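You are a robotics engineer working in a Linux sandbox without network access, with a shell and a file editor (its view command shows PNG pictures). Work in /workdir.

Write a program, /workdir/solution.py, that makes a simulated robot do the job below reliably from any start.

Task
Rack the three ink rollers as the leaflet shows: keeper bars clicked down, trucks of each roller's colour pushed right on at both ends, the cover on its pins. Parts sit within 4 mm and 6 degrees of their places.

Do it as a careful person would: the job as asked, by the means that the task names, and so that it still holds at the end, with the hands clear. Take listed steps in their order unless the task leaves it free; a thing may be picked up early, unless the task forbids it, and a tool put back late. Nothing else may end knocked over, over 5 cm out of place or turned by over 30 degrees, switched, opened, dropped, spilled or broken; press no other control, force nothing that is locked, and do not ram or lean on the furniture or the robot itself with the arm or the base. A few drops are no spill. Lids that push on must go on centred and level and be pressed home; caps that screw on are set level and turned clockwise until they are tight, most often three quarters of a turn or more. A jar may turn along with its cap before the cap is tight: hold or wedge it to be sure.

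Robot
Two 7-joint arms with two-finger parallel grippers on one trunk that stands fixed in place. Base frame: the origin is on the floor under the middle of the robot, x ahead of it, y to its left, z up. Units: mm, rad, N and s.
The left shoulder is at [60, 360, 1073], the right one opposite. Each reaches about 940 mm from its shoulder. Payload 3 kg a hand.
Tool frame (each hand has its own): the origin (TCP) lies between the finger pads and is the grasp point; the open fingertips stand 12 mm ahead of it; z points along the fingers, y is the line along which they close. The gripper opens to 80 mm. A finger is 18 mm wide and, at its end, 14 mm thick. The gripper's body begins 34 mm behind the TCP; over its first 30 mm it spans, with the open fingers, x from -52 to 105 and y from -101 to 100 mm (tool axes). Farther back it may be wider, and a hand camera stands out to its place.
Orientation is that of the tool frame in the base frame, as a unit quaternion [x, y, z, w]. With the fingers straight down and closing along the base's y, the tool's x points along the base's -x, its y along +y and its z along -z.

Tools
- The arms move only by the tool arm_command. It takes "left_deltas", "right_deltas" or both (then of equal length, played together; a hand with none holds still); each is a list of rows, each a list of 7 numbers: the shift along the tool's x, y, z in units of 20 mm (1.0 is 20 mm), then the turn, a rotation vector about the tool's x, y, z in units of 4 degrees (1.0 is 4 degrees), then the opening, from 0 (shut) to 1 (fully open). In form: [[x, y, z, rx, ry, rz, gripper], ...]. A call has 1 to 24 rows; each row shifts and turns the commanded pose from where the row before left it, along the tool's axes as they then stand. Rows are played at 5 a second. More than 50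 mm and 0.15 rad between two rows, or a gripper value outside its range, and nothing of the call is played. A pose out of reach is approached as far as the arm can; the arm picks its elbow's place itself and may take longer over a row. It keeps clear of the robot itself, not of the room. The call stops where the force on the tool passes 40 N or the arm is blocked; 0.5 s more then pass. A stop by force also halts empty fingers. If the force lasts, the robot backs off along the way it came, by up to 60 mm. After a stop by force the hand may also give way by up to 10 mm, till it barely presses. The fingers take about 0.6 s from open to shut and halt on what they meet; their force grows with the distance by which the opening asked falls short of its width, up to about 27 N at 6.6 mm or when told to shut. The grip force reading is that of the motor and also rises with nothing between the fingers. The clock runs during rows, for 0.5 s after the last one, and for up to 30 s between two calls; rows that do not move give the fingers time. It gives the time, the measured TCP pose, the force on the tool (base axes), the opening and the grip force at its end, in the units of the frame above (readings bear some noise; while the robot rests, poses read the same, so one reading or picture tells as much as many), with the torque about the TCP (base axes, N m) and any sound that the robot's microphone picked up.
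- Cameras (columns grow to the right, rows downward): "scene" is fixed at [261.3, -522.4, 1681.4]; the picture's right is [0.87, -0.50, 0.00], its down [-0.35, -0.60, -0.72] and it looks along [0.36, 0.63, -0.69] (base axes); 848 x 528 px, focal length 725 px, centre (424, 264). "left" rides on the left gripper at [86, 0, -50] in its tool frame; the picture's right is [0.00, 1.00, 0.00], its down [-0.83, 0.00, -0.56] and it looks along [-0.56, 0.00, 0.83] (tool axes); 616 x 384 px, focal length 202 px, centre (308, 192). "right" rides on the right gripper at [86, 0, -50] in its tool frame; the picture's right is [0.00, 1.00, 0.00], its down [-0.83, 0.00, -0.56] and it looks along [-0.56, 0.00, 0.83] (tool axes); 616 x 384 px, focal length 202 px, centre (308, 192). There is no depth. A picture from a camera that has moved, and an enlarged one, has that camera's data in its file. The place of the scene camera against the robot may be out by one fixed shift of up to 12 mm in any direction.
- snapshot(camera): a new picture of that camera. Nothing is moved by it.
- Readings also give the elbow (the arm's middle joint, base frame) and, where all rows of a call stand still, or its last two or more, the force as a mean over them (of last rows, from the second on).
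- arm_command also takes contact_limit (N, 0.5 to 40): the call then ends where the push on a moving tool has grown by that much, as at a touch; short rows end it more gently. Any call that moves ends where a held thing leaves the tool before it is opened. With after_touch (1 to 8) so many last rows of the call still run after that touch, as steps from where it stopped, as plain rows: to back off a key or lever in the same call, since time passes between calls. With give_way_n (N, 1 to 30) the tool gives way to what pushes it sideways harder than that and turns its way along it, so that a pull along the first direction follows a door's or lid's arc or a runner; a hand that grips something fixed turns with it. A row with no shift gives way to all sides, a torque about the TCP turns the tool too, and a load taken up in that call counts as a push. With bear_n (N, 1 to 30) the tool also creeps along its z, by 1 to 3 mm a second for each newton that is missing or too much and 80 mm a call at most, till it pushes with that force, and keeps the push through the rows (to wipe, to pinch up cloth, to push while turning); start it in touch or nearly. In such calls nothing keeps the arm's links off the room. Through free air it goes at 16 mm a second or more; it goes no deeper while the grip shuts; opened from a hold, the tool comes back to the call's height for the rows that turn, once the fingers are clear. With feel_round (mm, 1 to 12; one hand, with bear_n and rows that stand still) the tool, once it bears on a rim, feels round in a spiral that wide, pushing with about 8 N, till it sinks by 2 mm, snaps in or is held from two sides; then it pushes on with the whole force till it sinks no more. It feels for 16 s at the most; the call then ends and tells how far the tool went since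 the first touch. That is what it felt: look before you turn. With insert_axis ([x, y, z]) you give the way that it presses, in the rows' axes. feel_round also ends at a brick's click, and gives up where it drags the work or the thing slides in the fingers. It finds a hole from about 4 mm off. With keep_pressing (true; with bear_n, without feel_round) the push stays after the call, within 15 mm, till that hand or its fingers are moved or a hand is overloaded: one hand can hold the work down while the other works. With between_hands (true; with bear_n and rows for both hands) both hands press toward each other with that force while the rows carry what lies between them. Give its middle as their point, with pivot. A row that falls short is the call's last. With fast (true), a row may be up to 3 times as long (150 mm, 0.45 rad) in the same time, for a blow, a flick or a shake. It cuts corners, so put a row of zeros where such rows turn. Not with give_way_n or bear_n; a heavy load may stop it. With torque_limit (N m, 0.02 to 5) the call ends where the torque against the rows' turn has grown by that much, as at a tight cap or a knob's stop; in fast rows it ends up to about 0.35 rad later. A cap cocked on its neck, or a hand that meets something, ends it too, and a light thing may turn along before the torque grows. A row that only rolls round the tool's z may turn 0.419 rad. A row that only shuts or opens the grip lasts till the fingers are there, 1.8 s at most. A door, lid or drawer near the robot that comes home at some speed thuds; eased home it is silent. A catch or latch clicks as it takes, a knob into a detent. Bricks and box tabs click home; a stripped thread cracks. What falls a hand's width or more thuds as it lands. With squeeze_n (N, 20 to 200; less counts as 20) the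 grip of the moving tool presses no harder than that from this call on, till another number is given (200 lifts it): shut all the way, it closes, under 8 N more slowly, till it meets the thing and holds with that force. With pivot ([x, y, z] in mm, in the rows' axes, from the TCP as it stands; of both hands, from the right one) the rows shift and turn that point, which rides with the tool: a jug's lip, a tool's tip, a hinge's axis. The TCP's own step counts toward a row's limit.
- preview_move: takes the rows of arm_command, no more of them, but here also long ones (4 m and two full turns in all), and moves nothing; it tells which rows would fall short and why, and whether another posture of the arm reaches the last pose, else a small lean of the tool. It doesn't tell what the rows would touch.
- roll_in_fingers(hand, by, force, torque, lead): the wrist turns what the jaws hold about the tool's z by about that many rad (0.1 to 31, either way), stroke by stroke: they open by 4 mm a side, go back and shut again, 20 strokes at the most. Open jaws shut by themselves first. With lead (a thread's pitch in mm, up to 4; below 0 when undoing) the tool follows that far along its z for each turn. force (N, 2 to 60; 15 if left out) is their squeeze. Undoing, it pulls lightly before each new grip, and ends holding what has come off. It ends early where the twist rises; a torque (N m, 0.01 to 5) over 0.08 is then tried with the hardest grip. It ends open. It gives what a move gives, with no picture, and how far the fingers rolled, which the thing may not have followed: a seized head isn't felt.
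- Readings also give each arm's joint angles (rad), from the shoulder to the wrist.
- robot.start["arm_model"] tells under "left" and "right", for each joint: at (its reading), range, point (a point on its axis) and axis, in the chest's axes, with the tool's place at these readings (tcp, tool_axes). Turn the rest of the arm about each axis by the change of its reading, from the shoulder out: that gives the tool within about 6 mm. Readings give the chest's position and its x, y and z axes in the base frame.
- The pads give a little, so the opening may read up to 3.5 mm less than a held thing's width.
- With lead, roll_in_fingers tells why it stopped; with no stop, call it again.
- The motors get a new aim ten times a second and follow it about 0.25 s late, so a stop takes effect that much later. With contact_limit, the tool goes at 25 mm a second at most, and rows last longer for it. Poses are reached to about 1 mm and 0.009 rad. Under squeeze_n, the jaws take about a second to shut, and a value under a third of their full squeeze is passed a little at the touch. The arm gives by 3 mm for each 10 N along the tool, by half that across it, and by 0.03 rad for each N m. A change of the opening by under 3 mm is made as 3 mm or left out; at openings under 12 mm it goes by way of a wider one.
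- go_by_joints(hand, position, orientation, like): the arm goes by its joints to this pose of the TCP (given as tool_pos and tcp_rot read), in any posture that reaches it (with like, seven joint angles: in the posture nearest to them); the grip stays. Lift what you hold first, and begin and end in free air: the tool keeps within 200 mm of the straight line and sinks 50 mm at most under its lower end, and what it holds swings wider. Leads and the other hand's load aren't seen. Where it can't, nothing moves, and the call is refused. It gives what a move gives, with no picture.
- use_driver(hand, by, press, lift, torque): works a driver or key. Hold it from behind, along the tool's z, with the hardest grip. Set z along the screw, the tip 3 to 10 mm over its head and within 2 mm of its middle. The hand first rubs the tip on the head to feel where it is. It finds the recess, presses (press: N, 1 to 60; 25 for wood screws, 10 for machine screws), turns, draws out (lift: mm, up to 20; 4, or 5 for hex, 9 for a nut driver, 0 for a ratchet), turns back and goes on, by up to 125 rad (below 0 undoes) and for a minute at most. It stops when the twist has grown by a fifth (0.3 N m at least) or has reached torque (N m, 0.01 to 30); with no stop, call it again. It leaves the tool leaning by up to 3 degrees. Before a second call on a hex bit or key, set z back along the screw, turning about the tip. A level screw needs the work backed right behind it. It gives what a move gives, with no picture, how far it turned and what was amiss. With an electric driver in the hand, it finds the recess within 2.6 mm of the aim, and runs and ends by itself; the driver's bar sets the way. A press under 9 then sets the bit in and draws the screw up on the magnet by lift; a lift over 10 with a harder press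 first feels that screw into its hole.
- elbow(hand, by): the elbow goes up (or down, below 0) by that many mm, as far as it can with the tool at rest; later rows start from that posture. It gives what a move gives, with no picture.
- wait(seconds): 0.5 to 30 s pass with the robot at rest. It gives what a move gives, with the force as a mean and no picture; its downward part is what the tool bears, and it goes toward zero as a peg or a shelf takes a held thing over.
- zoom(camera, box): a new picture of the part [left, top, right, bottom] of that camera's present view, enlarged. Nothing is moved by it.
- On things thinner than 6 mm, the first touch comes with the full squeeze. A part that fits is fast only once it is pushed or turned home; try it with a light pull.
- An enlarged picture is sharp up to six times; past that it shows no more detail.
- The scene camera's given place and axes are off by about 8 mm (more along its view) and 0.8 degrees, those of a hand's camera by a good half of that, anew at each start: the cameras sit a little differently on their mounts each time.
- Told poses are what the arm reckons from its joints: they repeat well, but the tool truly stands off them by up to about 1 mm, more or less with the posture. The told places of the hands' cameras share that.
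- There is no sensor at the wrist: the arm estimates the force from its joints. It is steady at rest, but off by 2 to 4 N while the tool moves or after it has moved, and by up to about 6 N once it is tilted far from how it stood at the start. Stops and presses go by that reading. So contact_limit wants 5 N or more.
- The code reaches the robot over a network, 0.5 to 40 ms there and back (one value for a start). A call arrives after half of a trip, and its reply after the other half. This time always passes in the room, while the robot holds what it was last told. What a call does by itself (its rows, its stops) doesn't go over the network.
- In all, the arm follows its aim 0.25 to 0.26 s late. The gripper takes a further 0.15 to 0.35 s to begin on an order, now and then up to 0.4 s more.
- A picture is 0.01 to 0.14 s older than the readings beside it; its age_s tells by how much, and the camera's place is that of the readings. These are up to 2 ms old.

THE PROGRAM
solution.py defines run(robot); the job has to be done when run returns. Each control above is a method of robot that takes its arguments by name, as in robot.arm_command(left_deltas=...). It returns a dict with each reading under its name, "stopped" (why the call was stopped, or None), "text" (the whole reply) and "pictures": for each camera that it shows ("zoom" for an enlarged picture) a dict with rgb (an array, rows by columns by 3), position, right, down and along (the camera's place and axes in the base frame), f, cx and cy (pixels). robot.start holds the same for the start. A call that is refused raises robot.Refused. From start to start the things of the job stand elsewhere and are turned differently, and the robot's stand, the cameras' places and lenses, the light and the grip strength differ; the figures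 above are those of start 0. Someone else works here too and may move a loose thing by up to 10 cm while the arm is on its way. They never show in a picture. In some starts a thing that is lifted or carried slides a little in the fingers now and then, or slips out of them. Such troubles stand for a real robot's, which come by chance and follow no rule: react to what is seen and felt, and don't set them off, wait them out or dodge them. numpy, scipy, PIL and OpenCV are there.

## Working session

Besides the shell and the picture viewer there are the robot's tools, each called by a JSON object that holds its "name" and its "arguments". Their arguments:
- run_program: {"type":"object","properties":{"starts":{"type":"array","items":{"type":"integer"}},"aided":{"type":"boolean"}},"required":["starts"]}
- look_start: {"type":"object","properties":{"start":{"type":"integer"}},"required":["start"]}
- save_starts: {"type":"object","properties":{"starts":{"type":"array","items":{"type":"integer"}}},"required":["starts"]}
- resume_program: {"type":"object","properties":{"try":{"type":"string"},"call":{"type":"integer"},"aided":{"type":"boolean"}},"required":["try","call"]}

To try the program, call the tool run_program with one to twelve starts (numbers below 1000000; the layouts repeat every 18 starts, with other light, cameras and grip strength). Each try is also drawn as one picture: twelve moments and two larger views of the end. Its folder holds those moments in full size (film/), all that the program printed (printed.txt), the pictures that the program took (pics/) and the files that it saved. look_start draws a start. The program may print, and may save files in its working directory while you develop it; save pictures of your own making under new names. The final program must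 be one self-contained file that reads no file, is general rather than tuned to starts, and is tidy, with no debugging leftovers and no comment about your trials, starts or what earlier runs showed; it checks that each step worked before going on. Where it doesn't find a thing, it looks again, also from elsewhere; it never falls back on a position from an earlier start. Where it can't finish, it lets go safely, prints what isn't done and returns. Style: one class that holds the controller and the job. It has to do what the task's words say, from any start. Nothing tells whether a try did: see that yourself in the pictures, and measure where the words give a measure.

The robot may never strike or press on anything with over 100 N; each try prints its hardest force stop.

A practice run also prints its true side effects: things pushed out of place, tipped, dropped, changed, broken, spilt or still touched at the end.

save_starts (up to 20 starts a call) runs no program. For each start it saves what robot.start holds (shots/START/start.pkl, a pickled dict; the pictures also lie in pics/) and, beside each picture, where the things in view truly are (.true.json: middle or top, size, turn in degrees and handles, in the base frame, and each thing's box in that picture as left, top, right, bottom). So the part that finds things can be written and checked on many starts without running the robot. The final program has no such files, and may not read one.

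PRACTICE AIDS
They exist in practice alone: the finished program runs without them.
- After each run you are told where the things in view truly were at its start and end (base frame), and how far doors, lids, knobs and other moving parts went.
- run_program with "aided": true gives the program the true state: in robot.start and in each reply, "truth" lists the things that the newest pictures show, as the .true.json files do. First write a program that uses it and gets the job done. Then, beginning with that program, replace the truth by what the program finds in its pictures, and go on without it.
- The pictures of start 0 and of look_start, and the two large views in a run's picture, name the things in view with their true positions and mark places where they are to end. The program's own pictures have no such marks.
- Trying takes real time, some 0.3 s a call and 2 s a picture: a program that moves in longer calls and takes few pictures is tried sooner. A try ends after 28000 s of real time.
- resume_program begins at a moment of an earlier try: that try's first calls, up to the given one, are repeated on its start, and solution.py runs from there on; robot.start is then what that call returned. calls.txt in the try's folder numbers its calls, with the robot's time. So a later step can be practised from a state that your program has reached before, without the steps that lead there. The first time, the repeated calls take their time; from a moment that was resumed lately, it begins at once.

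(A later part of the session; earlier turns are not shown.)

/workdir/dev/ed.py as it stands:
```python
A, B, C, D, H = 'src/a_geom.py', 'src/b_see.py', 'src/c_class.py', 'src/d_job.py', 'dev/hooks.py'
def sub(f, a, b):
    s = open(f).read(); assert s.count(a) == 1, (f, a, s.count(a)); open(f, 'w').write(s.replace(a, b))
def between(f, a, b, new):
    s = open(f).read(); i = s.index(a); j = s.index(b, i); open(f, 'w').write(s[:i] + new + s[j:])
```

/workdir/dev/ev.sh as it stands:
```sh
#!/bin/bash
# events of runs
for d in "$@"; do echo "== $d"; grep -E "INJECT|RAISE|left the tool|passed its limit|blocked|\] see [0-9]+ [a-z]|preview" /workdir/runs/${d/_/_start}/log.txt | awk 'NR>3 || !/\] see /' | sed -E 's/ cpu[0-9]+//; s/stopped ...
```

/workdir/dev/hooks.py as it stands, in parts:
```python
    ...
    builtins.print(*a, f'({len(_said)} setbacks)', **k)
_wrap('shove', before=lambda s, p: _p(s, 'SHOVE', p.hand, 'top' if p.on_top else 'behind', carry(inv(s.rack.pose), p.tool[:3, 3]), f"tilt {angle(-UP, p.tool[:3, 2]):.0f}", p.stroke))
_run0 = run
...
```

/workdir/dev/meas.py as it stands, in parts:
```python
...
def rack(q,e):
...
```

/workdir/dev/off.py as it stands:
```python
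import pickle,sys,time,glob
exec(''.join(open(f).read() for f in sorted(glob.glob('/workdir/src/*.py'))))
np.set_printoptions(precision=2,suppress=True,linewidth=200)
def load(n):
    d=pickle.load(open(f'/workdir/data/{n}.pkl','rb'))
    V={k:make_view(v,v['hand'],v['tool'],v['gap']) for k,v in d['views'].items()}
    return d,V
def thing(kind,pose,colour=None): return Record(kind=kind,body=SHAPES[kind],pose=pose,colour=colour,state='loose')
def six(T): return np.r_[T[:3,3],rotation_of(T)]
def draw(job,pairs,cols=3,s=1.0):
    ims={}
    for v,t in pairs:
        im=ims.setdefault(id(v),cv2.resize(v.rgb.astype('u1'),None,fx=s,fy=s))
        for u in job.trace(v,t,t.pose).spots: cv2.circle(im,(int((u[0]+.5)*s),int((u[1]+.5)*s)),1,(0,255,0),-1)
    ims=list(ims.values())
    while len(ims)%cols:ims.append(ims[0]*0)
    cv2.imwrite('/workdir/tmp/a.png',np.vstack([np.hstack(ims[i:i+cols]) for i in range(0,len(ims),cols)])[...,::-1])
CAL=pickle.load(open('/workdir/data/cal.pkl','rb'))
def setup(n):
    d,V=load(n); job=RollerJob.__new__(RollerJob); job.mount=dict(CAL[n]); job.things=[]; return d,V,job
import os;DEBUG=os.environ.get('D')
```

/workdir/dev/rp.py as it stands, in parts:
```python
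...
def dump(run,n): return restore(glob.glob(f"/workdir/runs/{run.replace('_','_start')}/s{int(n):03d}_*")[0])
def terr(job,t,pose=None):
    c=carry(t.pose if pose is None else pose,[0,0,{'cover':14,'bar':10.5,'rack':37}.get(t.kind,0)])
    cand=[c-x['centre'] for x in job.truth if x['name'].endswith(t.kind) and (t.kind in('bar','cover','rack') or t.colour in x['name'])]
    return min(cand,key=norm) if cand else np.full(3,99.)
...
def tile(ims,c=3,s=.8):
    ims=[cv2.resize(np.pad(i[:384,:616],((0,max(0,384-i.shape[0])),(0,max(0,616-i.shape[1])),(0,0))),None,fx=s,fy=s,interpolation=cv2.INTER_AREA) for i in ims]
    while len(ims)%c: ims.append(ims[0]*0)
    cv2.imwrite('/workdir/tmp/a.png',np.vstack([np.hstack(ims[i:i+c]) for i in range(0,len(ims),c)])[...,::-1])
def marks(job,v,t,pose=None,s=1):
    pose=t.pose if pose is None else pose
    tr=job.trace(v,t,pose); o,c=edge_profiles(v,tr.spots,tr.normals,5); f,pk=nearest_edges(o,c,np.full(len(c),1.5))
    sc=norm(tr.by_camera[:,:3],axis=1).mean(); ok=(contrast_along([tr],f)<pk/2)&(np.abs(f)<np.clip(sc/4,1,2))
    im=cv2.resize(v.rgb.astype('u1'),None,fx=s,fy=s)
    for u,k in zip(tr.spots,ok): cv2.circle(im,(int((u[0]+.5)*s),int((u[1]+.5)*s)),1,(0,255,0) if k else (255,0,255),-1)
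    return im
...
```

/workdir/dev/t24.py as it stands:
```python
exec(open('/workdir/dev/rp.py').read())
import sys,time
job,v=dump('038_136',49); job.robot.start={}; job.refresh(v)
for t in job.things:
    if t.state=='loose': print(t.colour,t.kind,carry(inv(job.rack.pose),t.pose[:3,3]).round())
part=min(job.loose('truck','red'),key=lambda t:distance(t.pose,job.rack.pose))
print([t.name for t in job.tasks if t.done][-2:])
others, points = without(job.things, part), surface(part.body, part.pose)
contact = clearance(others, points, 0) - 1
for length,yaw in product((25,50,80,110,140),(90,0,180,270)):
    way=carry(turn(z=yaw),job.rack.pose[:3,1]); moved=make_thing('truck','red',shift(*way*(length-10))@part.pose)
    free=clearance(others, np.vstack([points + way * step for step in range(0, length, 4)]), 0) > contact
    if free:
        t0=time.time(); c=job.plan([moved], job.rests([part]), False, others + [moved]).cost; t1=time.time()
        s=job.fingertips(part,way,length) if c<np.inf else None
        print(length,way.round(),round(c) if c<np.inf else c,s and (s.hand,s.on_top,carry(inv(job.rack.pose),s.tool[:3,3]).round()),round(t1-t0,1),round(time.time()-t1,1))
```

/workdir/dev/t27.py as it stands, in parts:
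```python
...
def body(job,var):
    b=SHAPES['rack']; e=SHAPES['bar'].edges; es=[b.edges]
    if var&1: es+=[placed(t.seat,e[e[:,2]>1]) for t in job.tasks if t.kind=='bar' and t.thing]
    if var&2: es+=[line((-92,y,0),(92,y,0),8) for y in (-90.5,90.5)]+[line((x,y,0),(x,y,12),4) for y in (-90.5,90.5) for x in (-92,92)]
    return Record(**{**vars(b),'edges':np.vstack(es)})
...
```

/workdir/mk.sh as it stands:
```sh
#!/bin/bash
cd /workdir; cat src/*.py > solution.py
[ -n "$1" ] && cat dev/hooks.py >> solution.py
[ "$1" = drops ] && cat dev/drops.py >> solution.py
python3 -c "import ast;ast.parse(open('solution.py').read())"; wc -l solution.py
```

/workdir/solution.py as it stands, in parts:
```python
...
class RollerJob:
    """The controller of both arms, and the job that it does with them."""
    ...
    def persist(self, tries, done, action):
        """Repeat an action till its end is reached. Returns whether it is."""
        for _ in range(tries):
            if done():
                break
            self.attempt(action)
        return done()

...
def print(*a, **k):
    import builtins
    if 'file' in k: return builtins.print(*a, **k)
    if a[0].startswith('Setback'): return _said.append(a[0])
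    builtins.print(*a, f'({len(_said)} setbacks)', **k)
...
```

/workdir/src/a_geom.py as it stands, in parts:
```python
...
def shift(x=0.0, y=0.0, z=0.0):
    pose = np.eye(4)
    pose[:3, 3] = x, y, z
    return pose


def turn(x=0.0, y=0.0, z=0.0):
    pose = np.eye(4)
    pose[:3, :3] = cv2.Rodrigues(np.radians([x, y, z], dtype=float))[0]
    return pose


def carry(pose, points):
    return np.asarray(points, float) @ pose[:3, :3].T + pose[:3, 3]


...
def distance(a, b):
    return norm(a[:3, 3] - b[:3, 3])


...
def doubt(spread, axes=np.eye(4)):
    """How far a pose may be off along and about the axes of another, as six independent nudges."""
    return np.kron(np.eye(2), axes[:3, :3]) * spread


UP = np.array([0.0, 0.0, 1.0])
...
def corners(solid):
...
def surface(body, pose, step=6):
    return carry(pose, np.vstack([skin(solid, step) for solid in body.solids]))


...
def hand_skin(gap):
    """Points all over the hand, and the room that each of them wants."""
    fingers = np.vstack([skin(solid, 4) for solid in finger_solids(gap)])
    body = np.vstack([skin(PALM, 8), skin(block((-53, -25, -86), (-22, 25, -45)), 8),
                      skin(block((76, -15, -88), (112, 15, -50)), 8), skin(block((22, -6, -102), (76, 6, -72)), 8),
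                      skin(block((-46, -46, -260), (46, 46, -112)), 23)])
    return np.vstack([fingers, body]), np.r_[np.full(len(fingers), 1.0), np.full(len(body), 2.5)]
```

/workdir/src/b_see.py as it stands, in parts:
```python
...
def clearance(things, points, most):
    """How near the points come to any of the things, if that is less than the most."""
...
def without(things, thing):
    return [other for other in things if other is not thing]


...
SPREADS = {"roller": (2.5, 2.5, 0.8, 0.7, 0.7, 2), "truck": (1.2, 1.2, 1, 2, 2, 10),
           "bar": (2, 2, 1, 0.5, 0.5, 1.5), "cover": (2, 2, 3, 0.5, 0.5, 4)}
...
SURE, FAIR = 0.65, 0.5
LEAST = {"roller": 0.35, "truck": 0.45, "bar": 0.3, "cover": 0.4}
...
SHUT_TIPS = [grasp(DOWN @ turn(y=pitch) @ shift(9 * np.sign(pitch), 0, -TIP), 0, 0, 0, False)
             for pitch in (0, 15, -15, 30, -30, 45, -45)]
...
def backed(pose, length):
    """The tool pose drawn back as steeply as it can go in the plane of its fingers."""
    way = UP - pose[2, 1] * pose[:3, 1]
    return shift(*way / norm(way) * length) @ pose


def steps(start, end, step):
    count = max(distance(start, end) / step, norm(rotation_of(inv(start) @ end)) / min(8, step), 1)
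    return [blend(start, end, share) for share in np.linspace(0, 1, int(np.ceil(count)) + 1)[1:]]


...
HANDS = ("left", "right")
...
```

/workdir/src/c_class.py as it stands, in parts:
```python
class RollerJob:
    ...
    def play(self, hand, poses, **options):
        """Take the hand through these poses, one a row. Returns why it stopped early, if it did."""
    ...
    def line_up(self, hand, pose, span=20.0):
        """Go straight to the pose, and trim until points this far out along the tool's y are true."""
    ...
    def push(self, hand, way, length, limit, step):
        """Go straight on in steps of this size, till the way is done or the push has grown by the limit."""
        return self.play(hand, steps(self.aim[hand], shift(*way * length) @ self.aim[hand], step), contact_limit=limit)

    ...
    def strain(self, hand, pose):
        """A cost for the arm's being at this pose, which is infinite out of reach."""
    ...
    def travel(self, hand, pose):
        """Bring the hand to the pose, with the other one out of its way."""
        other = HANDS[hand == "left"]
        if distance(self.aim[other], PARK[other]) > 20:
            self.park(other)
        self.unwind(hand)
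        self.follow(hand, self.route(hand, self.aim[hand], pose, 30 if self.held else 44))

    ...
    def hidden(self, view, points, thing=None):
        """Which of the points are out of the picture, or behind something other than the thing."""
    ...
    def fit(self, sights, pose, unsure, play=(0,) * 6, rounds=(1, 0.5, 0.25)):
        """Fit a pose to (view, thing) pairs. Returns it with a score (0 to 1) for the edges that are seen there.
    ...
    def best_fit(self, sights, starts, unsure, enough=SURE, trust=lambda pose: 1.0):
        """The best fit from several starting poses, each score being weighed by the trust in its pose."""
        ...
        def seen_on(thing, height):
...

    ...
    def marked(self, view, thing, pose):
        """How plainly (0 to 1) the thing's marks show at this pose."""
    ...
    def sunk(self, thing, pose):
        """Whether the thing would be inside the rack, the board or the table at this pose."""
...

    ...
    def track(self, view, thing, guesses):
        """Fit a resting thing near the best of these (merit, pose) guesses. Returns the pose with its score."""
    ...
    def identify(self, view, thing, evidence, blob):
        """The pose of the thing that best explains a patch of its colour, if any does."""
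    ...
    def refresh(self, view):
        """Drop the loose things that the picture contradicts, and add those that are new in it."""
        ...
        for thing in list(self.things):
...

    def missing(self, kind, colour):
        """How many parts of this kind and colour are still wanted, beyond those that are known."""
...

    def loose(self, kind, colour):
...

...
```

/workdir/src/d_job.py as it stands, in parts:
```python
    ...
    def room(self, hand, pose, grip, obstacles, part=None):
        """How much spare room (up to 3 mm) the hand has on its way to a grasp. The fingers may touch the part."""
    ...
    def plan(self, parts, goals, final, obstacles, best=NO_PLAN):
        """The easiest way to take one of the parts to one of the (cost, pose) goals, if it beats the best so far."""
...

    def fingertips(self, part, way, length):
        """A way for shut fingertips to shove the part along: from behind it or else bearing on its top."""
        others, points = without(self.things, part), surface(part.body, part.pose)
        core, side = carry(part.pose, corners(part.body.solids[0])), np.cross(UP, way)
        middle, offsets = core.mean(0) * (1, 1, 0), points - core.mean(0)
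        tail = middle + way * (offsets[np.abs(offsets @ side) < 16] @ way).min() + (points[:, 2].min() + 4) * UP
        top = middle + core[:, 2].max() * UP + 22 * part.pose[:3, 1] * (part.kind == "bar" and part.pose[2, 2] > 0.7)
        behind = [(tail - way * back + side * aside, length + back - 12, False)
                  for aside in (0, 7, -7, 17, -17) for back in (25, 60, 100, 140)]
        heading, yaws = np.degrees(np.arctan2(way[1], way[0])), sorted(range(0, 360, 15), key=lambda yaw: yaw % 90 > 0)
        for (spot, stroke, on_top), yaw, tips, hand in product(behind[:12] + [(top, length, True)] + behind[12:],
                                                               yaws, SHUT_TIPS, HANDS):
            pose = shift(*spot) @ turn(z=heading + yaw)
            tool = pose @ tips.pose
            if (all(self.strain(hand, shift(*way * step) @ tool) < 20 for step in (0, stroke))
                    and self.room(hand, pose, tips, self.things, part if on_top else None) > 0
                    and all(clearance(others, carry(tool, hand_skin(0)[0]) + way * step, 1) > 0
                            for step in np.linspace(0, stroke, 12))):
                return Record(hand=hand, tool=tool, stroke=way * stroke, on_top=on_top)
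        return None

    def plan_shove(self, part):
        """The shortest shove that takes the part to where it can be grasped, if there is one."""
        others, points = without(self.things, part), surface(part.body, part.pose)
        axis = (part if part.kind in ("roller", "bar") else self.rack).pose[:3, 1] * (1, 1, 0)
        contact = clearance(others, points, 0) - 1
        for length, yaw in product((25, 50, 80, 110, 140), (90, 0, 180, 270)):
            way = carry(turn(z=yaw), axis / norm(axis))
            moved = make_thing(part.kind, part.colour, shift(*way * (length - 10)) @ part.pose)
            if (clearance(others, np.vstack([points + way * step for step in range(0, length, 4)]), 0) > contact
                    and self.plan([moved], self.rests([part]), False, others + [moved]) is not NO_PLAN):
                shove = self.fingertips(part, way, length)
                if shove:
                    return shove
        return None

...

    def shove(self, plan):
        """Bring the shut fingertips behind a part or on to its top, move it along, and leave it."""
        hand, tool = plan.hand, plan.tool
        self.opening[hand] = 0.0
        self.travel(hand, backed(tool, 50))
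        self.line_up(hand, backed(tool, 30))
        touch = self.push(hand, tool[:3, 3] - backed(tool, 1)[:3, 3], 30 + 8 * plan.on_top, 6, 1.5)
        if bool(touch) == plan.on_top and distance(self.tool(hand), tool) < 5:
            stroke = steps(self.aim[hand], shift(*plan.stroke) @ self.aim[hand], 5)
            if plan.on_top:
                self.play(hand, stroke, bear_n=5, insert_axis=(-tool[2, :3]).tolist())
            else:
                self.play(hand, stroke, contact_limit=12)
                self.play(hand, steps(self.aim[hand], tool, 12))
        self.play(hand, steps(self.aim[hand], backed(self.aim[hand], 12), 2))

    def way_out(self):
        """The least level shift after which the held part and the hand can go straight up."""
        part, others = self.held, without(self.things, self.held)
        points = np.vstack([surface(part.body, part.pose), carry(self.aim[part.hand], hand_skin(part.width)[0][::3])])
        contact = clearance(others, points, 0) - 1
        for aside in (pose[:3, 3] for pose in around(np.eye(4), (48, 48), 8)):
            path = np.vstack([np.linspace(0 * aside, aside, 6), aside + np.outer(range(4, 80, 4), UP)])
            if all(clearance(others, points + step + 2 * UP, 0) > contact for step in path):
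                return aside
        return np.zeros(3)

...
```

```bash
cd /workdir && export OMP_NUM_THREADS=1 && python3 - <<'E'
exec(open('/workdir/dev/ed.py').read())
between(D,'    def fingertips(self','    def plan_shove(self','''    def fingertips(self, part, way, length):
        """A way for shut fingertips to shove the part along from behind, or to reach in over it and draw it out."""
        others, points = without(self.things, part), surface(part.body, part.pose)
        core, side = carry(part.pose, corners(part.body.solids[0])), np.cross(UP, way)
        middle, offsets = core.mean(0) * (1, 1, 0), points - core.mean(0)
        tail = middle + way * (offsets[np.abs(offsets @ side) < 16] @ way).min() + (points[:, 2].min() + 4) * UP
        top = middle + core[:, 2].max() * UP + 22 * part.pose[:3, 1] * (part.kind == "bar" and part.pose[2, 2] > 0.7)
        behind = [(tail - way * back + side * aside, length + back - 12, 0)
                  for aside in (0, 7, -7, 17, -17) for back in (25, 60, 100, 140)]
        over = [(top + way * ahead, length, reach) for ahead in (0, 6) for reach in (1, 25)]
        heading, yaws = np.degrees(np.arctan2(way[1], way[0])), sorted(range(0, 360, 15), key=lambda yaw: yaw % 90 > 0)
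        for yaw, (spot, stroke, reach), tips, hand in product(yaws, behind[:12] + over + behind[12:], SHUT_TIPS, HANDS):
            pose, entry = shift(*spot) @ turn(z=heading + yaw), shift(*way * reach + 4 * UP * (reach > 0))
            tool = pose @ tips.pose
            if (all(self.strain(hand, shift(*way * step) @ tool) < 20 for step in (0, stroke))
                    and self.room(hand, entry @ pose, tips, self.things) > 0
                    and all(clearance(others, carry(tool, hand_skin(0)[0]) + way * step, 1) > 0
                            for step in np.linspace(0, stroke, 12))):
                return Record(hand=hand, tool=tool, entry=entry @ tool, way=way, stroke=stroke, reach=reach)
        return None

''')
between(D,'    def shove(self, plan):','    def way_out(self','''    def shove(self, plan):
        """Bring the shut fingertips behind a part or on to its top, move it along, and leave it."""
        hand, entry = plan.hand, plan.entry
        self.opening[hand] = 0.0
        self.travel(hand, backed(entry, 50))
        self.line_up(hand, backed(entry, 30))
        stop = self.push(hand, entry[:3, 3] - backed(entry, 1)[:3, 3], 30, 6, 1.5)
        if not stop and not plan.reach:
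            self.push(hand, plan.way, plan.stroke, 12, 5)
            self.play(hand, steps(self.aim[hand], entry, 12))
        elif not stop:
            if not self.push(hand, -plan.way, plan.reach, 6, 1.5) and self.push(hand, -UP, 12, 6, 1.5):
                self.play(hand, steps(self.aim[hand], shift(*plan.way * plan.stroke) @ self.aim[hand], 5),
                          bear_n=5, insert_axis=(-entry[2, :3]).tolist())
            else:
                self.play(hand, steps(self.aim[hand], entry, 5))
        self.play(hand, steps(self.aim[hand], backed(self.aim[hand], 12), 2))

''')
sub(H,"'top' if p.on_top else 'behind'","p.reach")
sub(H,"p.stroke))","p.stroke * p.way))")
E
sed -i 's/s.on_top/s.reach/' dev/t24.py; python3 dev/t24.py | tail -15; grep -n "INJECT truck \[  1" runs/038_start136/log.txt; grep -E " 6[12][0-9]\.[0-9] s" runs/038_start136/calls.txt; cat dev/drops.py
```

```text
25 [-1.  0. -0.] inf None 0.5 0.0
25 [ 0.  1. -0.] 113 ('left', 25, array([  3., 112.,  29.])) 0.6 1.3
25 [ 1. -0. -0.] inf None 0.5 0.0
50 [-1.  0. -0.] inf None 0.5 0.0
50 [ 0.  1. -0.] 108 ('left', 25, array([  3., 112.,  29.])) 0.5 1.2
50 [ 1. -0. -0.] inf None 0.5 0.0
80 [-1.  0. -0.] inf None 0.6 0.0
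80 [ 0.  1. -0.] 105 ('left', 25, array([  3., 112.,  29.])) 0.6 1.1
80 [ 1. -0. -0.] inf None 0.5 0.0
110 [-1.  0. -0.] 120 None 0.7 8.4
110 [ 0.  1. -0.] 105 ('left', 25, array([  3., 112.,  29.])) 0.7 1.1
110 [ 1. -0. -0.] 110 None 0.6 9.5
140 [-1.  0. -0.] 61 None 1.0 7.8
140 [ 0.  1. -0.] 60 ('left', 25, array([  3., 112.,  29.])) 0.5 1.0
140 [ 1. -0. -0.] 107 None 0.7 9.2
119:[616s cpu243] INJECT truck [  1.4 137.4  61.6]
302 611.5 s arm_command
303 611.5 s zoom
304 611.6 s zoom
305 612.6 s arm_command
306 614.4 s arm_command
307 615.5 s arm_command
308 617.4 s arm_command
309 619.0 s arm_command
310 622.7 s arm_command
311 622.7 s zoom

# ======== dev: random drops
_play = _J.play
_D = Record(rng=None, at=None, left=5)
def _pinch2(self, r, *a):
    if _D.rng is None: _D.rng = np.random.default_rng(int(np.asarray(self.robot.start['pictures']['scene']['rgb']).sum()))
    chance = {'truck': .3, 'roller': .4, 'bar': .45, 'cover': .6}[self.held.kind]
    _D.at = self.reading['time_s'] + _D.rng.uniform(1.2, 10) if (_D.left or self.held.kind == 'cover') and _D.rng.random() < chance else None
_wrap('pinch', _pinch2)
def _play2(self, hand, poses, **o):
    if self.held and self.held.hand == hand and _D.at is not None and self.reading['time_s'] + .2 * len(poses) > _D.at:
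        k = max(1, int((_D.at - self.reading['time_s']) / .2)); _D.at = None; _D.left = max(0, _D.left - 1)
        rows = self.rows(hand, poses[:k + 2])
        for r in rows[-3:]: r[6] = min(1, (self.held.width + 12) / 80)
        for i in range(0, len(rows), 24): self.reading = self.robot.arm_command(**{hand + '_deltas': rows[i:i + 24]}, **o)
        self.aim[hand] = self.tool(hand); _p(self, 'INJECT', self.held.kind, carry(inv(self.rack.pose), self.tool(hand)[:3, 3]))
        return _play(self, hand, [self.aim[hand]] * 5)
    return _play(self, hand, poses, **o)
_J.play = _play2
```

```bash
cd /workdir && cat > dev/mkres.py <<'E'
# usage: mkres.py 038_136 49  -> solution.py that goes on from this dump's state
exec(open('/workdir/dev/rp.py').read())
import subprocess,base64
job,v=dump(sys.argv[1],sys.argv[2])
st={k:x for k,x in vars(job).items() if k not in('robot','truth')}
subprocess.run(['./mk.sh','dev'])
open('solution.py','a').write(f'''
def run(robot):
    import pickle,zlib,base64
    for h in HANDS:
        if h not in robot.start.setdefault('pictures', {{}}): robot.start['pictures'][h] = robot.snapshot(camera=h)['pictures'][h]
    job=RollerJob(robot); vars(job).update(pickle.loads(zlib.decompress(base64.b64decode({base64.b64encode(zlib.compress(pickle.dumps(st)))!r}))))
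    job.aim={{h:job.tool(h) for h in HANDS}}
    for task in [t for t in job.tasks if not t.done][:{sys.argv[3] if sys.argv[3:] else 1}]:
        task.tries=0
        print(task.name, job.persist(12, lambda: task.done, job.advance))
''')
E
python3 dev/mkres.py 038_136 49 1
```

```text
1857 solution.py
```

{"name": "resume_program", "arguments": {"try": "runs/038_start136", "call": 311, "aided": true}}

```text
start 136: the program ran to its end; ended at 812 s after 94 calls; force stops 0; side effects: none; picture: runs/041_start136/film.png
truly, at the start (base frame, mm): black ink roller middle [647.0, 434.0, 773.0], turned 0.0 degrees; black roller truck middle [747.0, 35.0, 766.0], turned 24.0 degrees; black roller truck middle [776.0, -115.0, 766.0], turned -90.0 degrees; red ink roller middle [647.0, 374.0, 773.0], turned 0.0 degrees; red roller truck middle [723.0, -115.0, 766.0], turned -90.0 degrees; red roller truck middle [774.0, -153.0, 766.0], turned -91.0 degrees; blue ink roller middle [647.0, 494.0, 773.0], turned 0.0 degrees; blue roller truck middle [723.0, -165.0, 766.0], turned -90.0 degrees; blue roller truck middle [776.0, -65.0, 766.0], turned -90.0 degrees; dust cover middle [592.0, -120.0, 774.0], turned -90.0 degrees; keeper bar middle [732.0, 160.0, 762.0], turned 0.0 degrees; keeper bar middle [777.0, 160.0, 762.0], turned 0.0 degrees; roller rack middle [602.0, 160.0, 789.0], turned -90.0 degrees; roller board middle [647.0, 160.0, 757.0], turned -90.0 degrees; roller leaflet middle [924.0, 133.0, 873.0], turned -90.0 degrees
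truly, at the end (base frame, mm): black ink roller middle [547.0, 161.0, 808.0], turned -90.0 degrees; black roller truck middle [547.0, 258.0, 807.0], turned 90.0 degrees; black roller truck middle [777.0, -115.0, 766.0], turned -90.0 degrees; red ink roller middle [602.0, 159.0, 808.0], turned -90.0 degrees; red roller truck middle [602.0, 258.0, 807.0], turned -90.0 degrees; red roller truck middle [391.0, 24.0, 754.0], turned -179.0 degrees; blue ink roller middle [658.0, 160.0, 808.0], turned -90.0 degrees; blue roller truck middle [724.0, -165.0, 766.0], turned -90.0 degrees; blue roller truck middle [777.0, -65.0, 766.0], turned -90.0 degrees; dust cover middle [594.0, -120.0, 774.0], turned -90.0 degrees; keeper bar middle [603.0, 244.0, 829.0], turned 90.0 degrees; keeper bar middle [603.0, 77.0, 829.0], turned -90.0 degrees; roller rack middle [603.0, 160.0, 789.0], turned -90.0 degrees; roller board middle [648.0, 160.0, 757.0], turned -90.0 degrees; roller leaflet middle [924.0, 133.0, 873.0], turned -90.0 degrees
the left red truck True (1 setbacks)
```

```bash
cd /workdir && cut -c1-200 runs/041_start136/log.txt | head -50
```

```text
[623s cpu1] plan red truck right stage cost 19.0 g2 [ 775.8 -148.5  769.8] yaw 89 tilt 0 [395.7  29.4 757.6] yaw 0 tilt 0
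[630s cpu2] see 1
[630s cpu2] plan red truck right stage cost 15.5 g2 [ 775.7 -148.   771.4] yaw 90 tilt 0 [395.7  29.4 757.6] yaw 0 tilt 0
[638s cpu2] pinched 27.0
[648s cpu2]    ! stopped in row 12 (right hand): the force on the tool changed by as much as was asked; the commanded pose now lies on the row's line, as far along as the tool got None
[654s cpu2] put down
[663s cpu3] see 2 red truck [  2.6 107.3   6.3] err[-0.4  0.5 -0.5];
[663s cpu8] SHOVE left 25 [  2.5 111.5  28.2] tilt 30 [ 0.3 25.   0. ]
[674s cpu8]    joints left [-1.   0.7  1.   2.2 -0.2  0.5 -1.6]
[685s cpu8]    ! stopped in row 5 (left hand): the force on the tool changed by as much as was asked; the commanded pose now lies on the row's line, as far along as the tool got None
[690s cpu8] lose red truck [605.6 267.5 758.5]
[690s cpu8] RAISE choose there is no clear way to take the truck
[696s cpu9] see 3 red truck [  3.9 131.    6.2] err[ 0.2  0.2 -0.7];
[696s cpu11] plan red truck left stage cost 125.8 g18 [607.  293.7 768.8] yaw -90 tilt 25 [390.8 121.9 756.6] yaw -90 tilt 25
[703s cpu11]    joints left [-0.9  0.7  0.9  2.2 -0.2  0.5 -1.5]
[703s cpu12] see 4
[703s cpu12] plan red truck left stage cost 123.8 g18 [606.7 293.2 769.1] yaw -90 tilt 25 [390.8 121.9 756.6] yaw -90 tilt 25
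[711s cpu12] pinched 27.4
[716s cpu13]    joints left [-0.6  0.5  1.   2.8 -0.  -0.1 -1.3]
[719s cpu13]    ! stopped in row 11 (left hand): the force on the tool changed by as much as was asked; the commanded pose now lies on the row's line, as far along as the tool got None
[725s cpu13] put down
[726s cpu15] plan red truck left stage cost 78.8 g13 [388.3 116.  756.9] yaw -120 tilt 47 [381.8 119.4 761.6] yaw 0 tilt 27
[733s cpu15]    joints left [-1.6 -0.4  2.5  2.5 -0.7  0.8 -0.6]
[733s cpu16] see 5
[733s cpu17] plan red truck left stage cost 77.0 g13 [388.8 116.5 757.3] yaw -120 tilt 46 [381.8 119.4 761.6] yaw 0 tilt 27
[742s cpu17] pinched 27.0
[752s cpu17]    unwound [-0.4 -0.   0.4  2.5  0.   0.6 -0. ]
[759s cpu17]    joints left [-0.9  0.8  1.3  2.7 -2.   1.   2.1]
[762s cpu17]    ! stopped in row 12 (left hand): the force on the tool changed by as much as was asked; the commanded pose now lies on the row's line, as far along as the tool got None
[768s cpu17] put down
[769s cpu18] plan red truck left final cost 7.2 g3 [385.2 118.6 758.7] yaw 0 tilt 8 [603.1 264.1 813.4] yaw -91 tilt 8
[773s cpu18]    joints left [-1.   1.3  1.4  2.6 -1.7  1.3  1.6]
[773s cpu19] see 6 red truck [-217.4  -38.3    1.2] err[ 0.1  0.2 -0.3];
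[773s cpu19] plan red truck left final cost 7.0 g3 [377.7 124.3 758.9] yaw -1 tilt 9 [603.1 264.1 813.4] yaw -91 tilt 8
[780s cpu19] pinched 27.0
[786s cpu19]    joints left [-1.2  1.4  1.4  2.1 -1.4  1.3 -0.7]
[786s cpu19] held 7 0.95 [0.4 0.  0.2 0.  0.9 0.2] err[ 0.  -0.   0.3]
[786s cpu19] rack 8 0.73 moved 0.6 err[-0.9  0.   0.2]
[796s cpu19] drive the left red truck True [-0.1  2.3 -0. ] [-0.1, -0.4, -0.8]
[801s cpu19]    joints left [-1.2  1.3  1.4  2.1 -1.4  1.3 -0.6]
[801s cpu19] rack 9 0.66 moved 0.3 err[-0.8  0.2  0.1]
[805s cpu19]    ! stopped in row 14 (left hand): the force on the tool changed by as much as was asked; the commanded pose now lies on the row's line, as far along as the tool got None
[812s cpu20] offset 10 0.89 [-0.5  0.5 -0.3 -0.3 -0.   0.1] err[-0.2  0.2  0.2]
```

```bash
cd /workdir && export OMP_NUM_THREADS=1 && dev/ev.sh 038_141 | tail -32 | head -22; cat > dev/t29.py <<'E'
exec(open('/workdir/dev/rp.py').read())
ims=[]
for n in (50,51,57,58):
    job,v=dump('038_141',n)
    bars=job.loose('bar','brass')
    print(n,[(six(inv(job.rack.pose)@b.pose),terr(job,b)) for b in bars])
    if n in (50,57):
        job.refresh(v); bars=job.loose('bar','brass'); print(' ->',[(six(inv(job.rack.pose)@b.pose),terr(job,b)) for b in bars])
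    b=min(bars,key=lambda b:distance(b.pose,job.rack.pose))
    p,s=job.track(v,b,[(0,b.pose)]); print('  track',s,six(inv(job.rack.pose)@p),terr(job,b,p))
    q,s2=job.fit([(v,b)],b.pose,doubt((3,3,10,4,4,3))); print('  fit',s2,terr(job,b,q),job.marked(v,b,q),job.sunk(b,q),job.hidden(v,carry(q,b.body.edges[:,:3]),b).mean())
    ims.append(marks(job,v,b))
print([x for x in job.truth if 'bar' in x['name']])
tile(ims,2,1)
E
python3 dev/t29.py
```

```text
[307s] see 26 black truck [-26. -68 25] err[-159. 82 11];
[445s] see 42 brass bar [89 -39 67] err[-14 2. 12];
[471s] R advance the bar isn't where it was
[630s] see 50 brass bar [85 -30. 51] err[-0 1 1. ];
[655s] R advance the bar isn't where it was
[780s] see 57 brass bar [85 -30 51] err[-0 1 0]; black truck [17 68 25] err[-115 218 11];
[804s] R advance the bar isn't where it was
[841s] see 60 brass bar [85 -30 49] err[-0 0 -1];
[869s] R advance the bar isn't where it was
[999s] see 66 brass bar [85 -30 50] err[-0 0 -0];
[1026s] R advance the bar isn't where it was
[1067s] see 69 brass bar [85 -29 52. ] err[-0 1 1. ];
[1095s] R advance the bar isn't where it was
[1148s] see 72 brass bar [85 -29 51] err[-0 1 0];
[1172s] R advance the bar isn't where it was
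[1220s] see 75 brass bar [85 -29 52] err[-0 1 1];
[1244s] R advance the bar isn't where it was
[1353s] see 81 brass bar [85 -29 52. ] err[-0 1 0];
[1378s] R advance the bar isn't where it was
[1425s] see 84 brass bar [85 -29 52] err[-0 1 1];
[1447s] R advance the bar isn't where it was
[1484s] see 87 brass bar [85 -30 51. ] err[-0 0 -0. ];
50 []
 -> []Traceback (most recent call last):
  File "/workdir/dev/t29.py", line 9, in <module>
    b=min(bars,key=lambda b:distance(b.pose,job.rack.pose))
ValueError: min() iterable argument is empty
```

View /workdir/tmp/a.png

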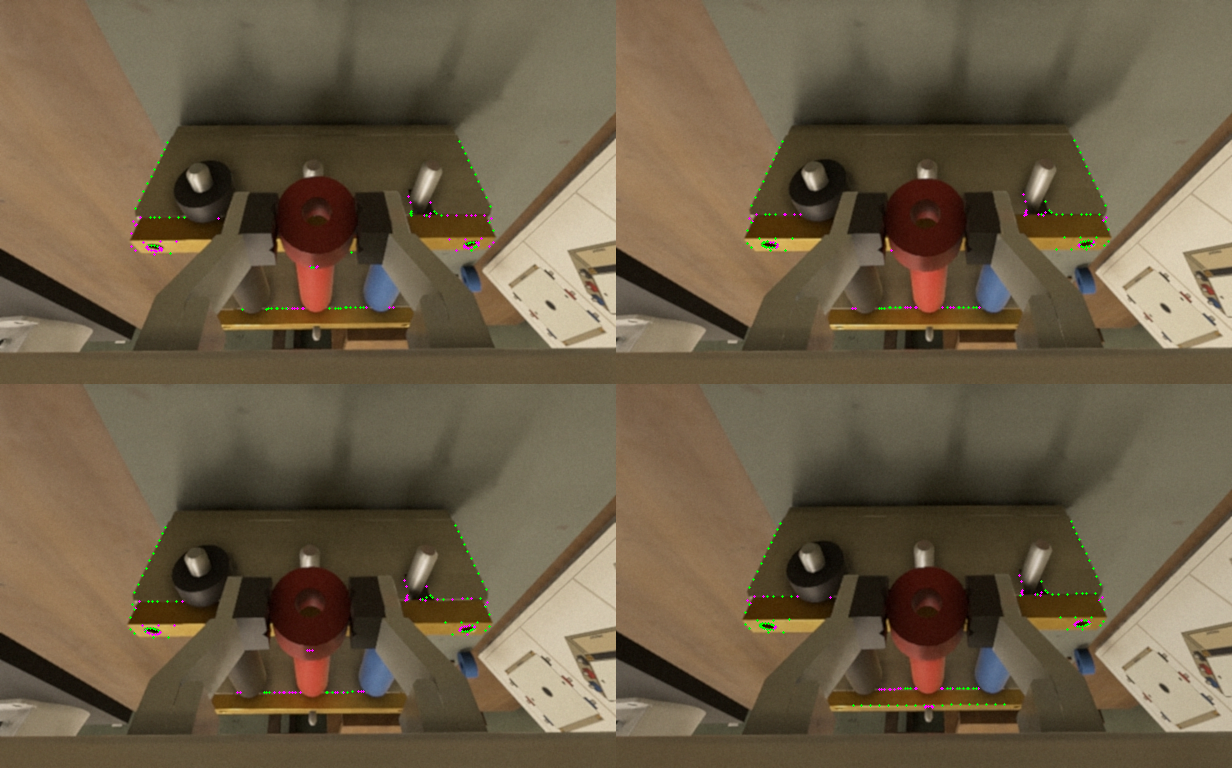

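```bash
cd /workdir && export OMP_NUM_THREADS=1 && python3 - <<'E'
exec(open('/workdir/dev/ed.py').read())
between(C,'        open_floor = not all','        return (on_cover or','''        roofed = kind == "truck" and all(task.thing for task in self.tasks if task.kind == "roller")
        on_rack = [base + height for height in ((82,) if kind == "cover" else (45, 70) if roofed else (12, 45, 70))
                   if np.abs(seen_on(self.rack, height + 10)).max() < 100]
''')
E
python3 dev/t29.py
```

```text
50 []
 -> [(array([ 85.27, -29.98,  51.59,  90.51,   0.12,  97.96]), array([-0.85,  1.58,  0.99]))]
  track 0.5582450747902172 [ 85.29 -28.94  53.84  90.48   0.06  98.07] [-0.82  2.62  3.25]
  fit 0.1549973196205962 [-0.92  0.84 -0.25] 1.0 False 0.010752688172043012
51 [(array([ 85.27, -29.98,  51.59,  90.51,   0.12,  97.96]), array([-0.85,  1.58,  0.99]))]
  track 0.26438995515241753 [ 83.89 -29.51  46.9   90.37   0.    97.46] [-2.27  1.99 -3.7 ]
  fit 0.17078464769223023 [-2.46 -3.52 -7.35] 0.8749999999999999 True 0.04838709677419355
57 []
 -> [(array([ 85.5 , -30.13,  51.8 ,  94.1 ,  -6.5 , 100.9 ]), array([-0.67,  1.19,  0.82]))]
  track 0.6187243811742067 [ 85.53 -30.06  51.8   93.98  -6.46 100.98] [-0.64  1.27  0.84]
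  fit 0.5454530942395659 [-0.64  1.21  0.71] 1.0 False 0.016129032258064516
58 [(array([ 85.5 , -30.13,  51.8 ,  94.1 ,  -6.5 , 100.9 ]), array([-0.67,  1.19,  0.82]))]
  track 0.1771030374006188 [ 76.92 -35.15  53.2   95.2   -4.05 102.48] [-8.99 -3.42  2.16]
  fit 0.07990451090020842 [-1.47  0.15 -6.72] 1.0 False 0.043010752688172046
[{'name': 'keeper bar', 'centre': [602.0, 243.0, 829.0], 'size': [14.0, 176.0, 21.0], 'yaw': 90.0, 'tilt': 0, 'foot_top_z': [818.0, 839.0]}, {'name': 'keeper bar', 'centre': [697.0, 123.0, 805.0], 'size': [14.0, 176.0, 21.0], 'yaw': -54.0, 'tilt': 42, 'foot_top_z': [752.0, 859.0]}]
```

View /workdir/tmp/a.png

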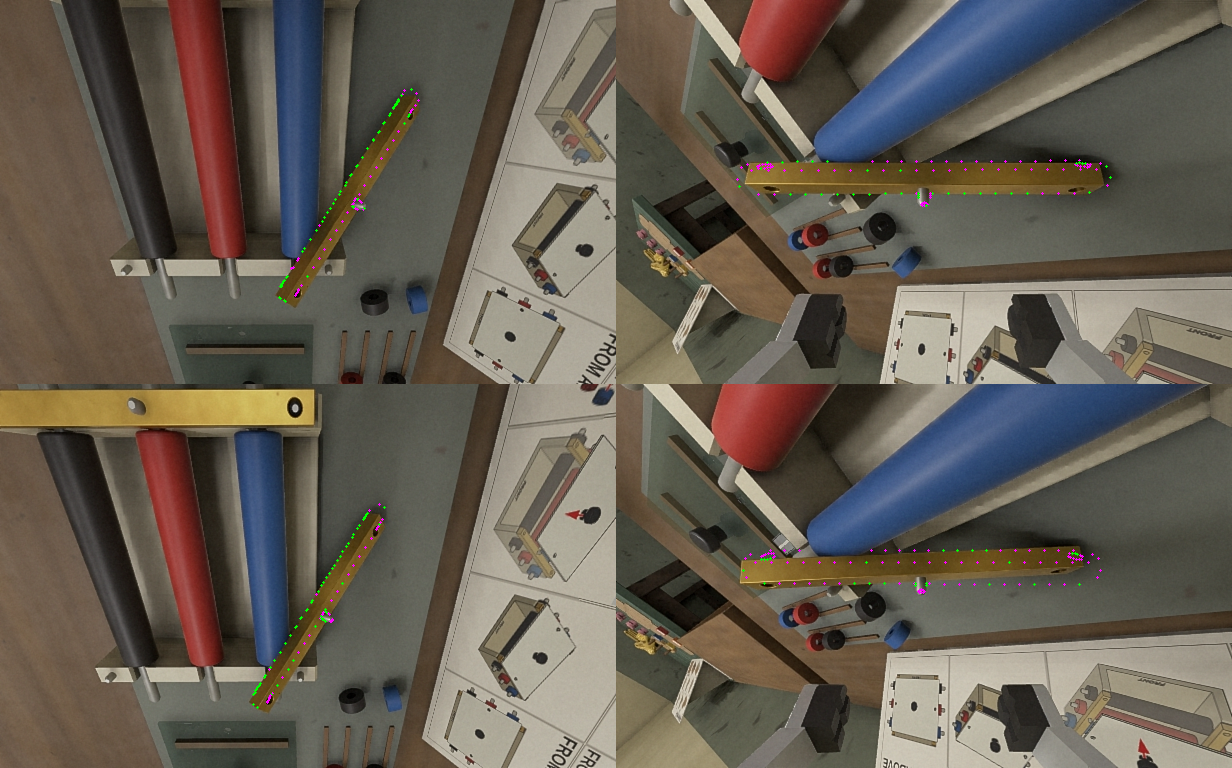

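```bash
cd /workdir && export OMP_NUM_THREADS=1 && python3 - <<'E'
exec(open('/workdir/dev/ed.py').read())
between(C,'        def best_of(starts, spread):','    def identify(self','''        def rolled(pose):
            return [pose @ shift(0, y, 6) @ turn(y=roll) @ shift(z=-6)
                    for y, roll in product(slides[:3], sorted(range(-60, 61, 15), key=abs))]

        def best_of(starts, spread, options=guesses):
            fits = []
            for merit, pose in options:
                unsure, sight = doubt(spread), pose[:3, 3] - eye
                unsure[:3, 2] = sight / sight[2] * unsure[2, 2]
                fitted, score = self.best_fit([(view, thing)], starts(pose), unsure, trust=trust)
                fits.append(((merit + score) * (score > LEAST[thing.kind]), score, fitted))
            return max(fits, key=lambda fit: fit[:2])[:0:-1]

        best, score = best_of(flat, SPREADS[thing.kind])
        expected = thing.pose is not None or self.missing(thing.kind, thing.colour) > 0
        if expected and score < (FAIR if small else SURE):
            other = best_of(leaning, (2, 2, 5, 8, 8, 10) if small else (3, 3, 10, 4, 4, 3))
            if thing.kind == "bar" and other[1] < SURE:  # a bar that leans may rest on an edge
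                other = max(other, best_of(rolled, (2, 2, 5, 4, 4, 2), [(0, other[0])]), key=lambda fit: fit[1])
            if other[1] > max(SURE if small else FAIR, score + 0.1):
                return other
        return best, score

''')
E
python3 dev/t29.py; sed -i 's/marks(job,v,b))/marks(job,v,b,p))/' dev/t29.py; python3 dev/t29.py >/dev/null
```

```text
50 []
 -> [(array([ 87.8 , -36.13,  46.17,  51.79,  20.14, 124.44]), array([0.2 , 0.28, 0.72]))]
  track 0.7731973269008562 [ 87.85 -36.22  46.06  51.4   20.26 124.69] [0.21 0.23 0.65]
  fit 0.725905538649424 [0.24 0.06 0.38] 1.0 False 0.0
51 [(array([ 85.27, -29.98,  51.59,  90.51,   0.12,  97.96]), array([-0.85,  1.58,  0.99]))]
  track 0.26438995515241753 [ 83.89 -29.51  46.9   90.37   0.    97.46] [-2.27  1.99 -3.7 ]
  fit 0.17078464769223023 [-2.46 -3.52 -7.35] 0.8749999999999999 True 0.04838709677419355
57 []
 -> [(array([ 87.91, -36.91,  45.18,  51.33,  19.87, 124.89]), array([ 0.25, -0.49, -0.21]))]
  track 0.8498610572647735 [ 87.99 -36.98  45.08  50.94  20.07 125.12] [ 0.29 -0.5  -0.28]
  fit 0.8163343334012412 [ 0.28 -0.61 -0.41] 1.0 False 0.005376344086021506
58 [(array([ 85.5 , -30.13,  51.8 ,  94.1 ,  -6.5 , 100.9 ]), array([-0.67,  1.19,  0.82]))]
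  track 0.1771030374006188 [ 76.92 -35.15  53.2   95.2   -4.05 102.48] [-8.99 -3.42  2.16]
  fit 0.07990451090020842 [-1.47  0.15 -6.72] 1.0 False 0.043010752688172046
[{'name': 'keeper bar', 'centre': [602.0, 243.0, 829.0], 'size': [14.0, 176.0, 21.0], 'yaw': 90.0, 'tilt': 0, 'foot_top_z': [818.0, 839.0]}, {'name': 'keeper bar', 'centre': [697.0, 123.0, 805.0], 'size': [14.0, 176.0, 21.0], 'yaw': -54.0, 'tilt': 42, 'foot_top_z': [752.0, 859.0]}]
```

View /workdir/tmp/a.png

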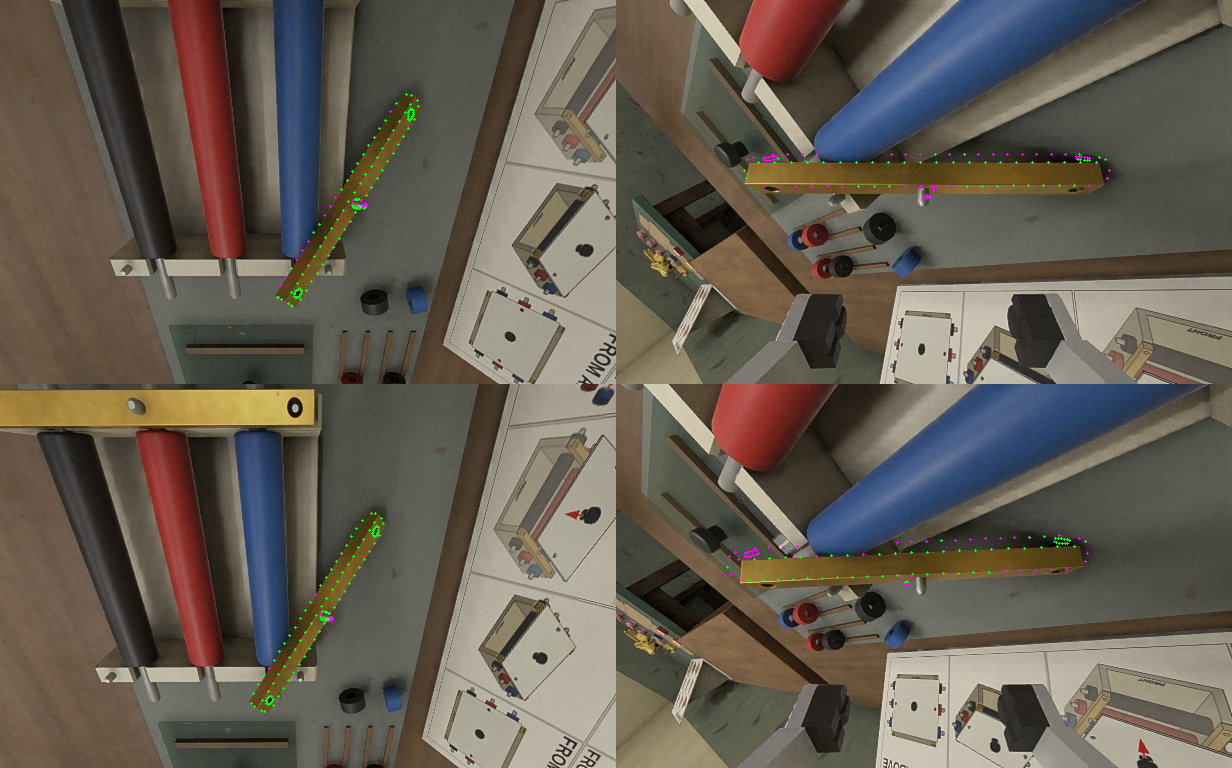

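```bash
cd /workdir && grep -E " 6[23][0-9]\.[0-9] s" runs/038_start141/calls.txt; python3 dev/mkres.py 038_141 50 1
```

```text
221 629.5 s arm_command
222 629.5 s zoom
1863 solution.py
```

{"name": "resume_program", "arguments": {"try": "runs/038_start141", "call": 222, "aided": true}}

```text
start 141: the program ran to its end; ended at 705 s after 33 calls; force stops 0; side effects: none; picture: runs/042_start141/film.png
truly, at the start (base frame, mm): black ink roller middle [647.0, 434.0, 773.0], turned 0.0 degrees; black roller truck middle [732.0, 8.0, 766.0], turned 104.0 degrees; black roller truck middle [774.0, -115.0, 766.0], turned -90.0 degrees; red ink roller middle [647.0, 374.0, 773.0], turned 0.0 degrees; red roller truck middle [721.0, -115.0, 766.0], turned -90.0 degrees; red roller truck middle [774.0, -165.0, 766.0], turned -90.0 degrees; blue ink roller middle [647.0, 494.0, 773.0], turned 0.0 degrees; blue roller truck middle [721.0, -165.0, 766.0], turned -90.0 degrees; blue roller truck middle [777.0, 14.0, 766.0], turned 16.0 degrees; dust cover middle [592.0, -120.0, 774.0], turned -90.0 degrees; keeper bar middle [732.0, 160.0, 762.0], turned 0.0 degrees; keeper bar middle [777.0, 160.0, 762.0], turned 0.0 degrees; roller rack middle [602.0, 160.0, 789.0], turned -90.0 degrees; roller board middle [647.0, 160.0, 757.0], turned -90.0 degrees
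truly, at the end (base frame, mm): black ink roller middle [547.0, 160.0, 808.0], turned -90.0 degrees; black roller truck middle [735.0, 9.0, 766.0], turned 104.0 degrees; black roller truck middle [774.0, -115.0, 766.0], turned -90.0 degrees; red ink roller middle [602.0, 161.0, 808.0], turned -90.0 degrees; red roller truck middle [721.0, -115.0, 766.0], turned -90.0 degrees; red roller truck middle [774.0, -165.0, 766.0], turned -90.0 degrees; blue ink roller middle [658.0, 160.0, 808.0], turned -90.0 degrees; blue roller truck middle [721.0, -165.0, 766.0], turned -90.0 degrees; blue roller truck middle [778.0, 11.0, 766.0], turned 16.0 degrees; dust cover middle [592.0, -120.0, 774.0], turned -90.0 degrees; keeper bar middle [602.0, 77.0, 829.0], turned -90.0 degrees; roller rack middle [602.0, 160.0, 789.0], turned -90.0 degrees; roller board middle [647.0, 160.0, 757.0], turned -90.0 degrees; roller leaflet middle [925.0, 143.0, 873.0], turned -89.0 degrees
the right keeper bar True (0 setbacks)
```

```bash
cd /workdir && cut -c1-200 runs/042_start141/log.txt | head -50
```

```text
[633s cpu18] see 1
[651s cpu33] see 2 brass bar [ 89.9 -37.3  41.3] err[ 1.8 -0.4 -3.6];
[651s cpu33] plan brass bar left final cost 22.6 g7 [708.7 123.3 813.7] yaw -40 tilt 30 [602.   76.9 844.4] yaw -90 tilt 20
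[670s cpu35] see 3
[670s cpu35] plan brass bar left final cost 21.9 g7 [707.3 122.9 816.8] yaw -40 tilt 30 [602.   76.9 844.4] yaw -90 tilt 20
[681s cpu35] pinched 4.8
[687s cpu35] held 4 0.73 [-0.2  0.2  0.9  0.2  0.8 -0.9] err[ 0.3 -1.3 -0.5]
[687s cpu36] rack 5 0.79 moved 0.2 err[ 0.2 -0.4  0.5]
[699s cpu36]    ! None snap
[701s cpu36] drive the right keeper bar True [ 0.1 -0.7 -0.2] [-8.1, -0.9, 25.7]
[705s cpu36] offset 6 0.86 [ 0.3  0.1 -0.2  0.   0.2 -0.1] err[ 0.2 -1.2 -0.7]
```

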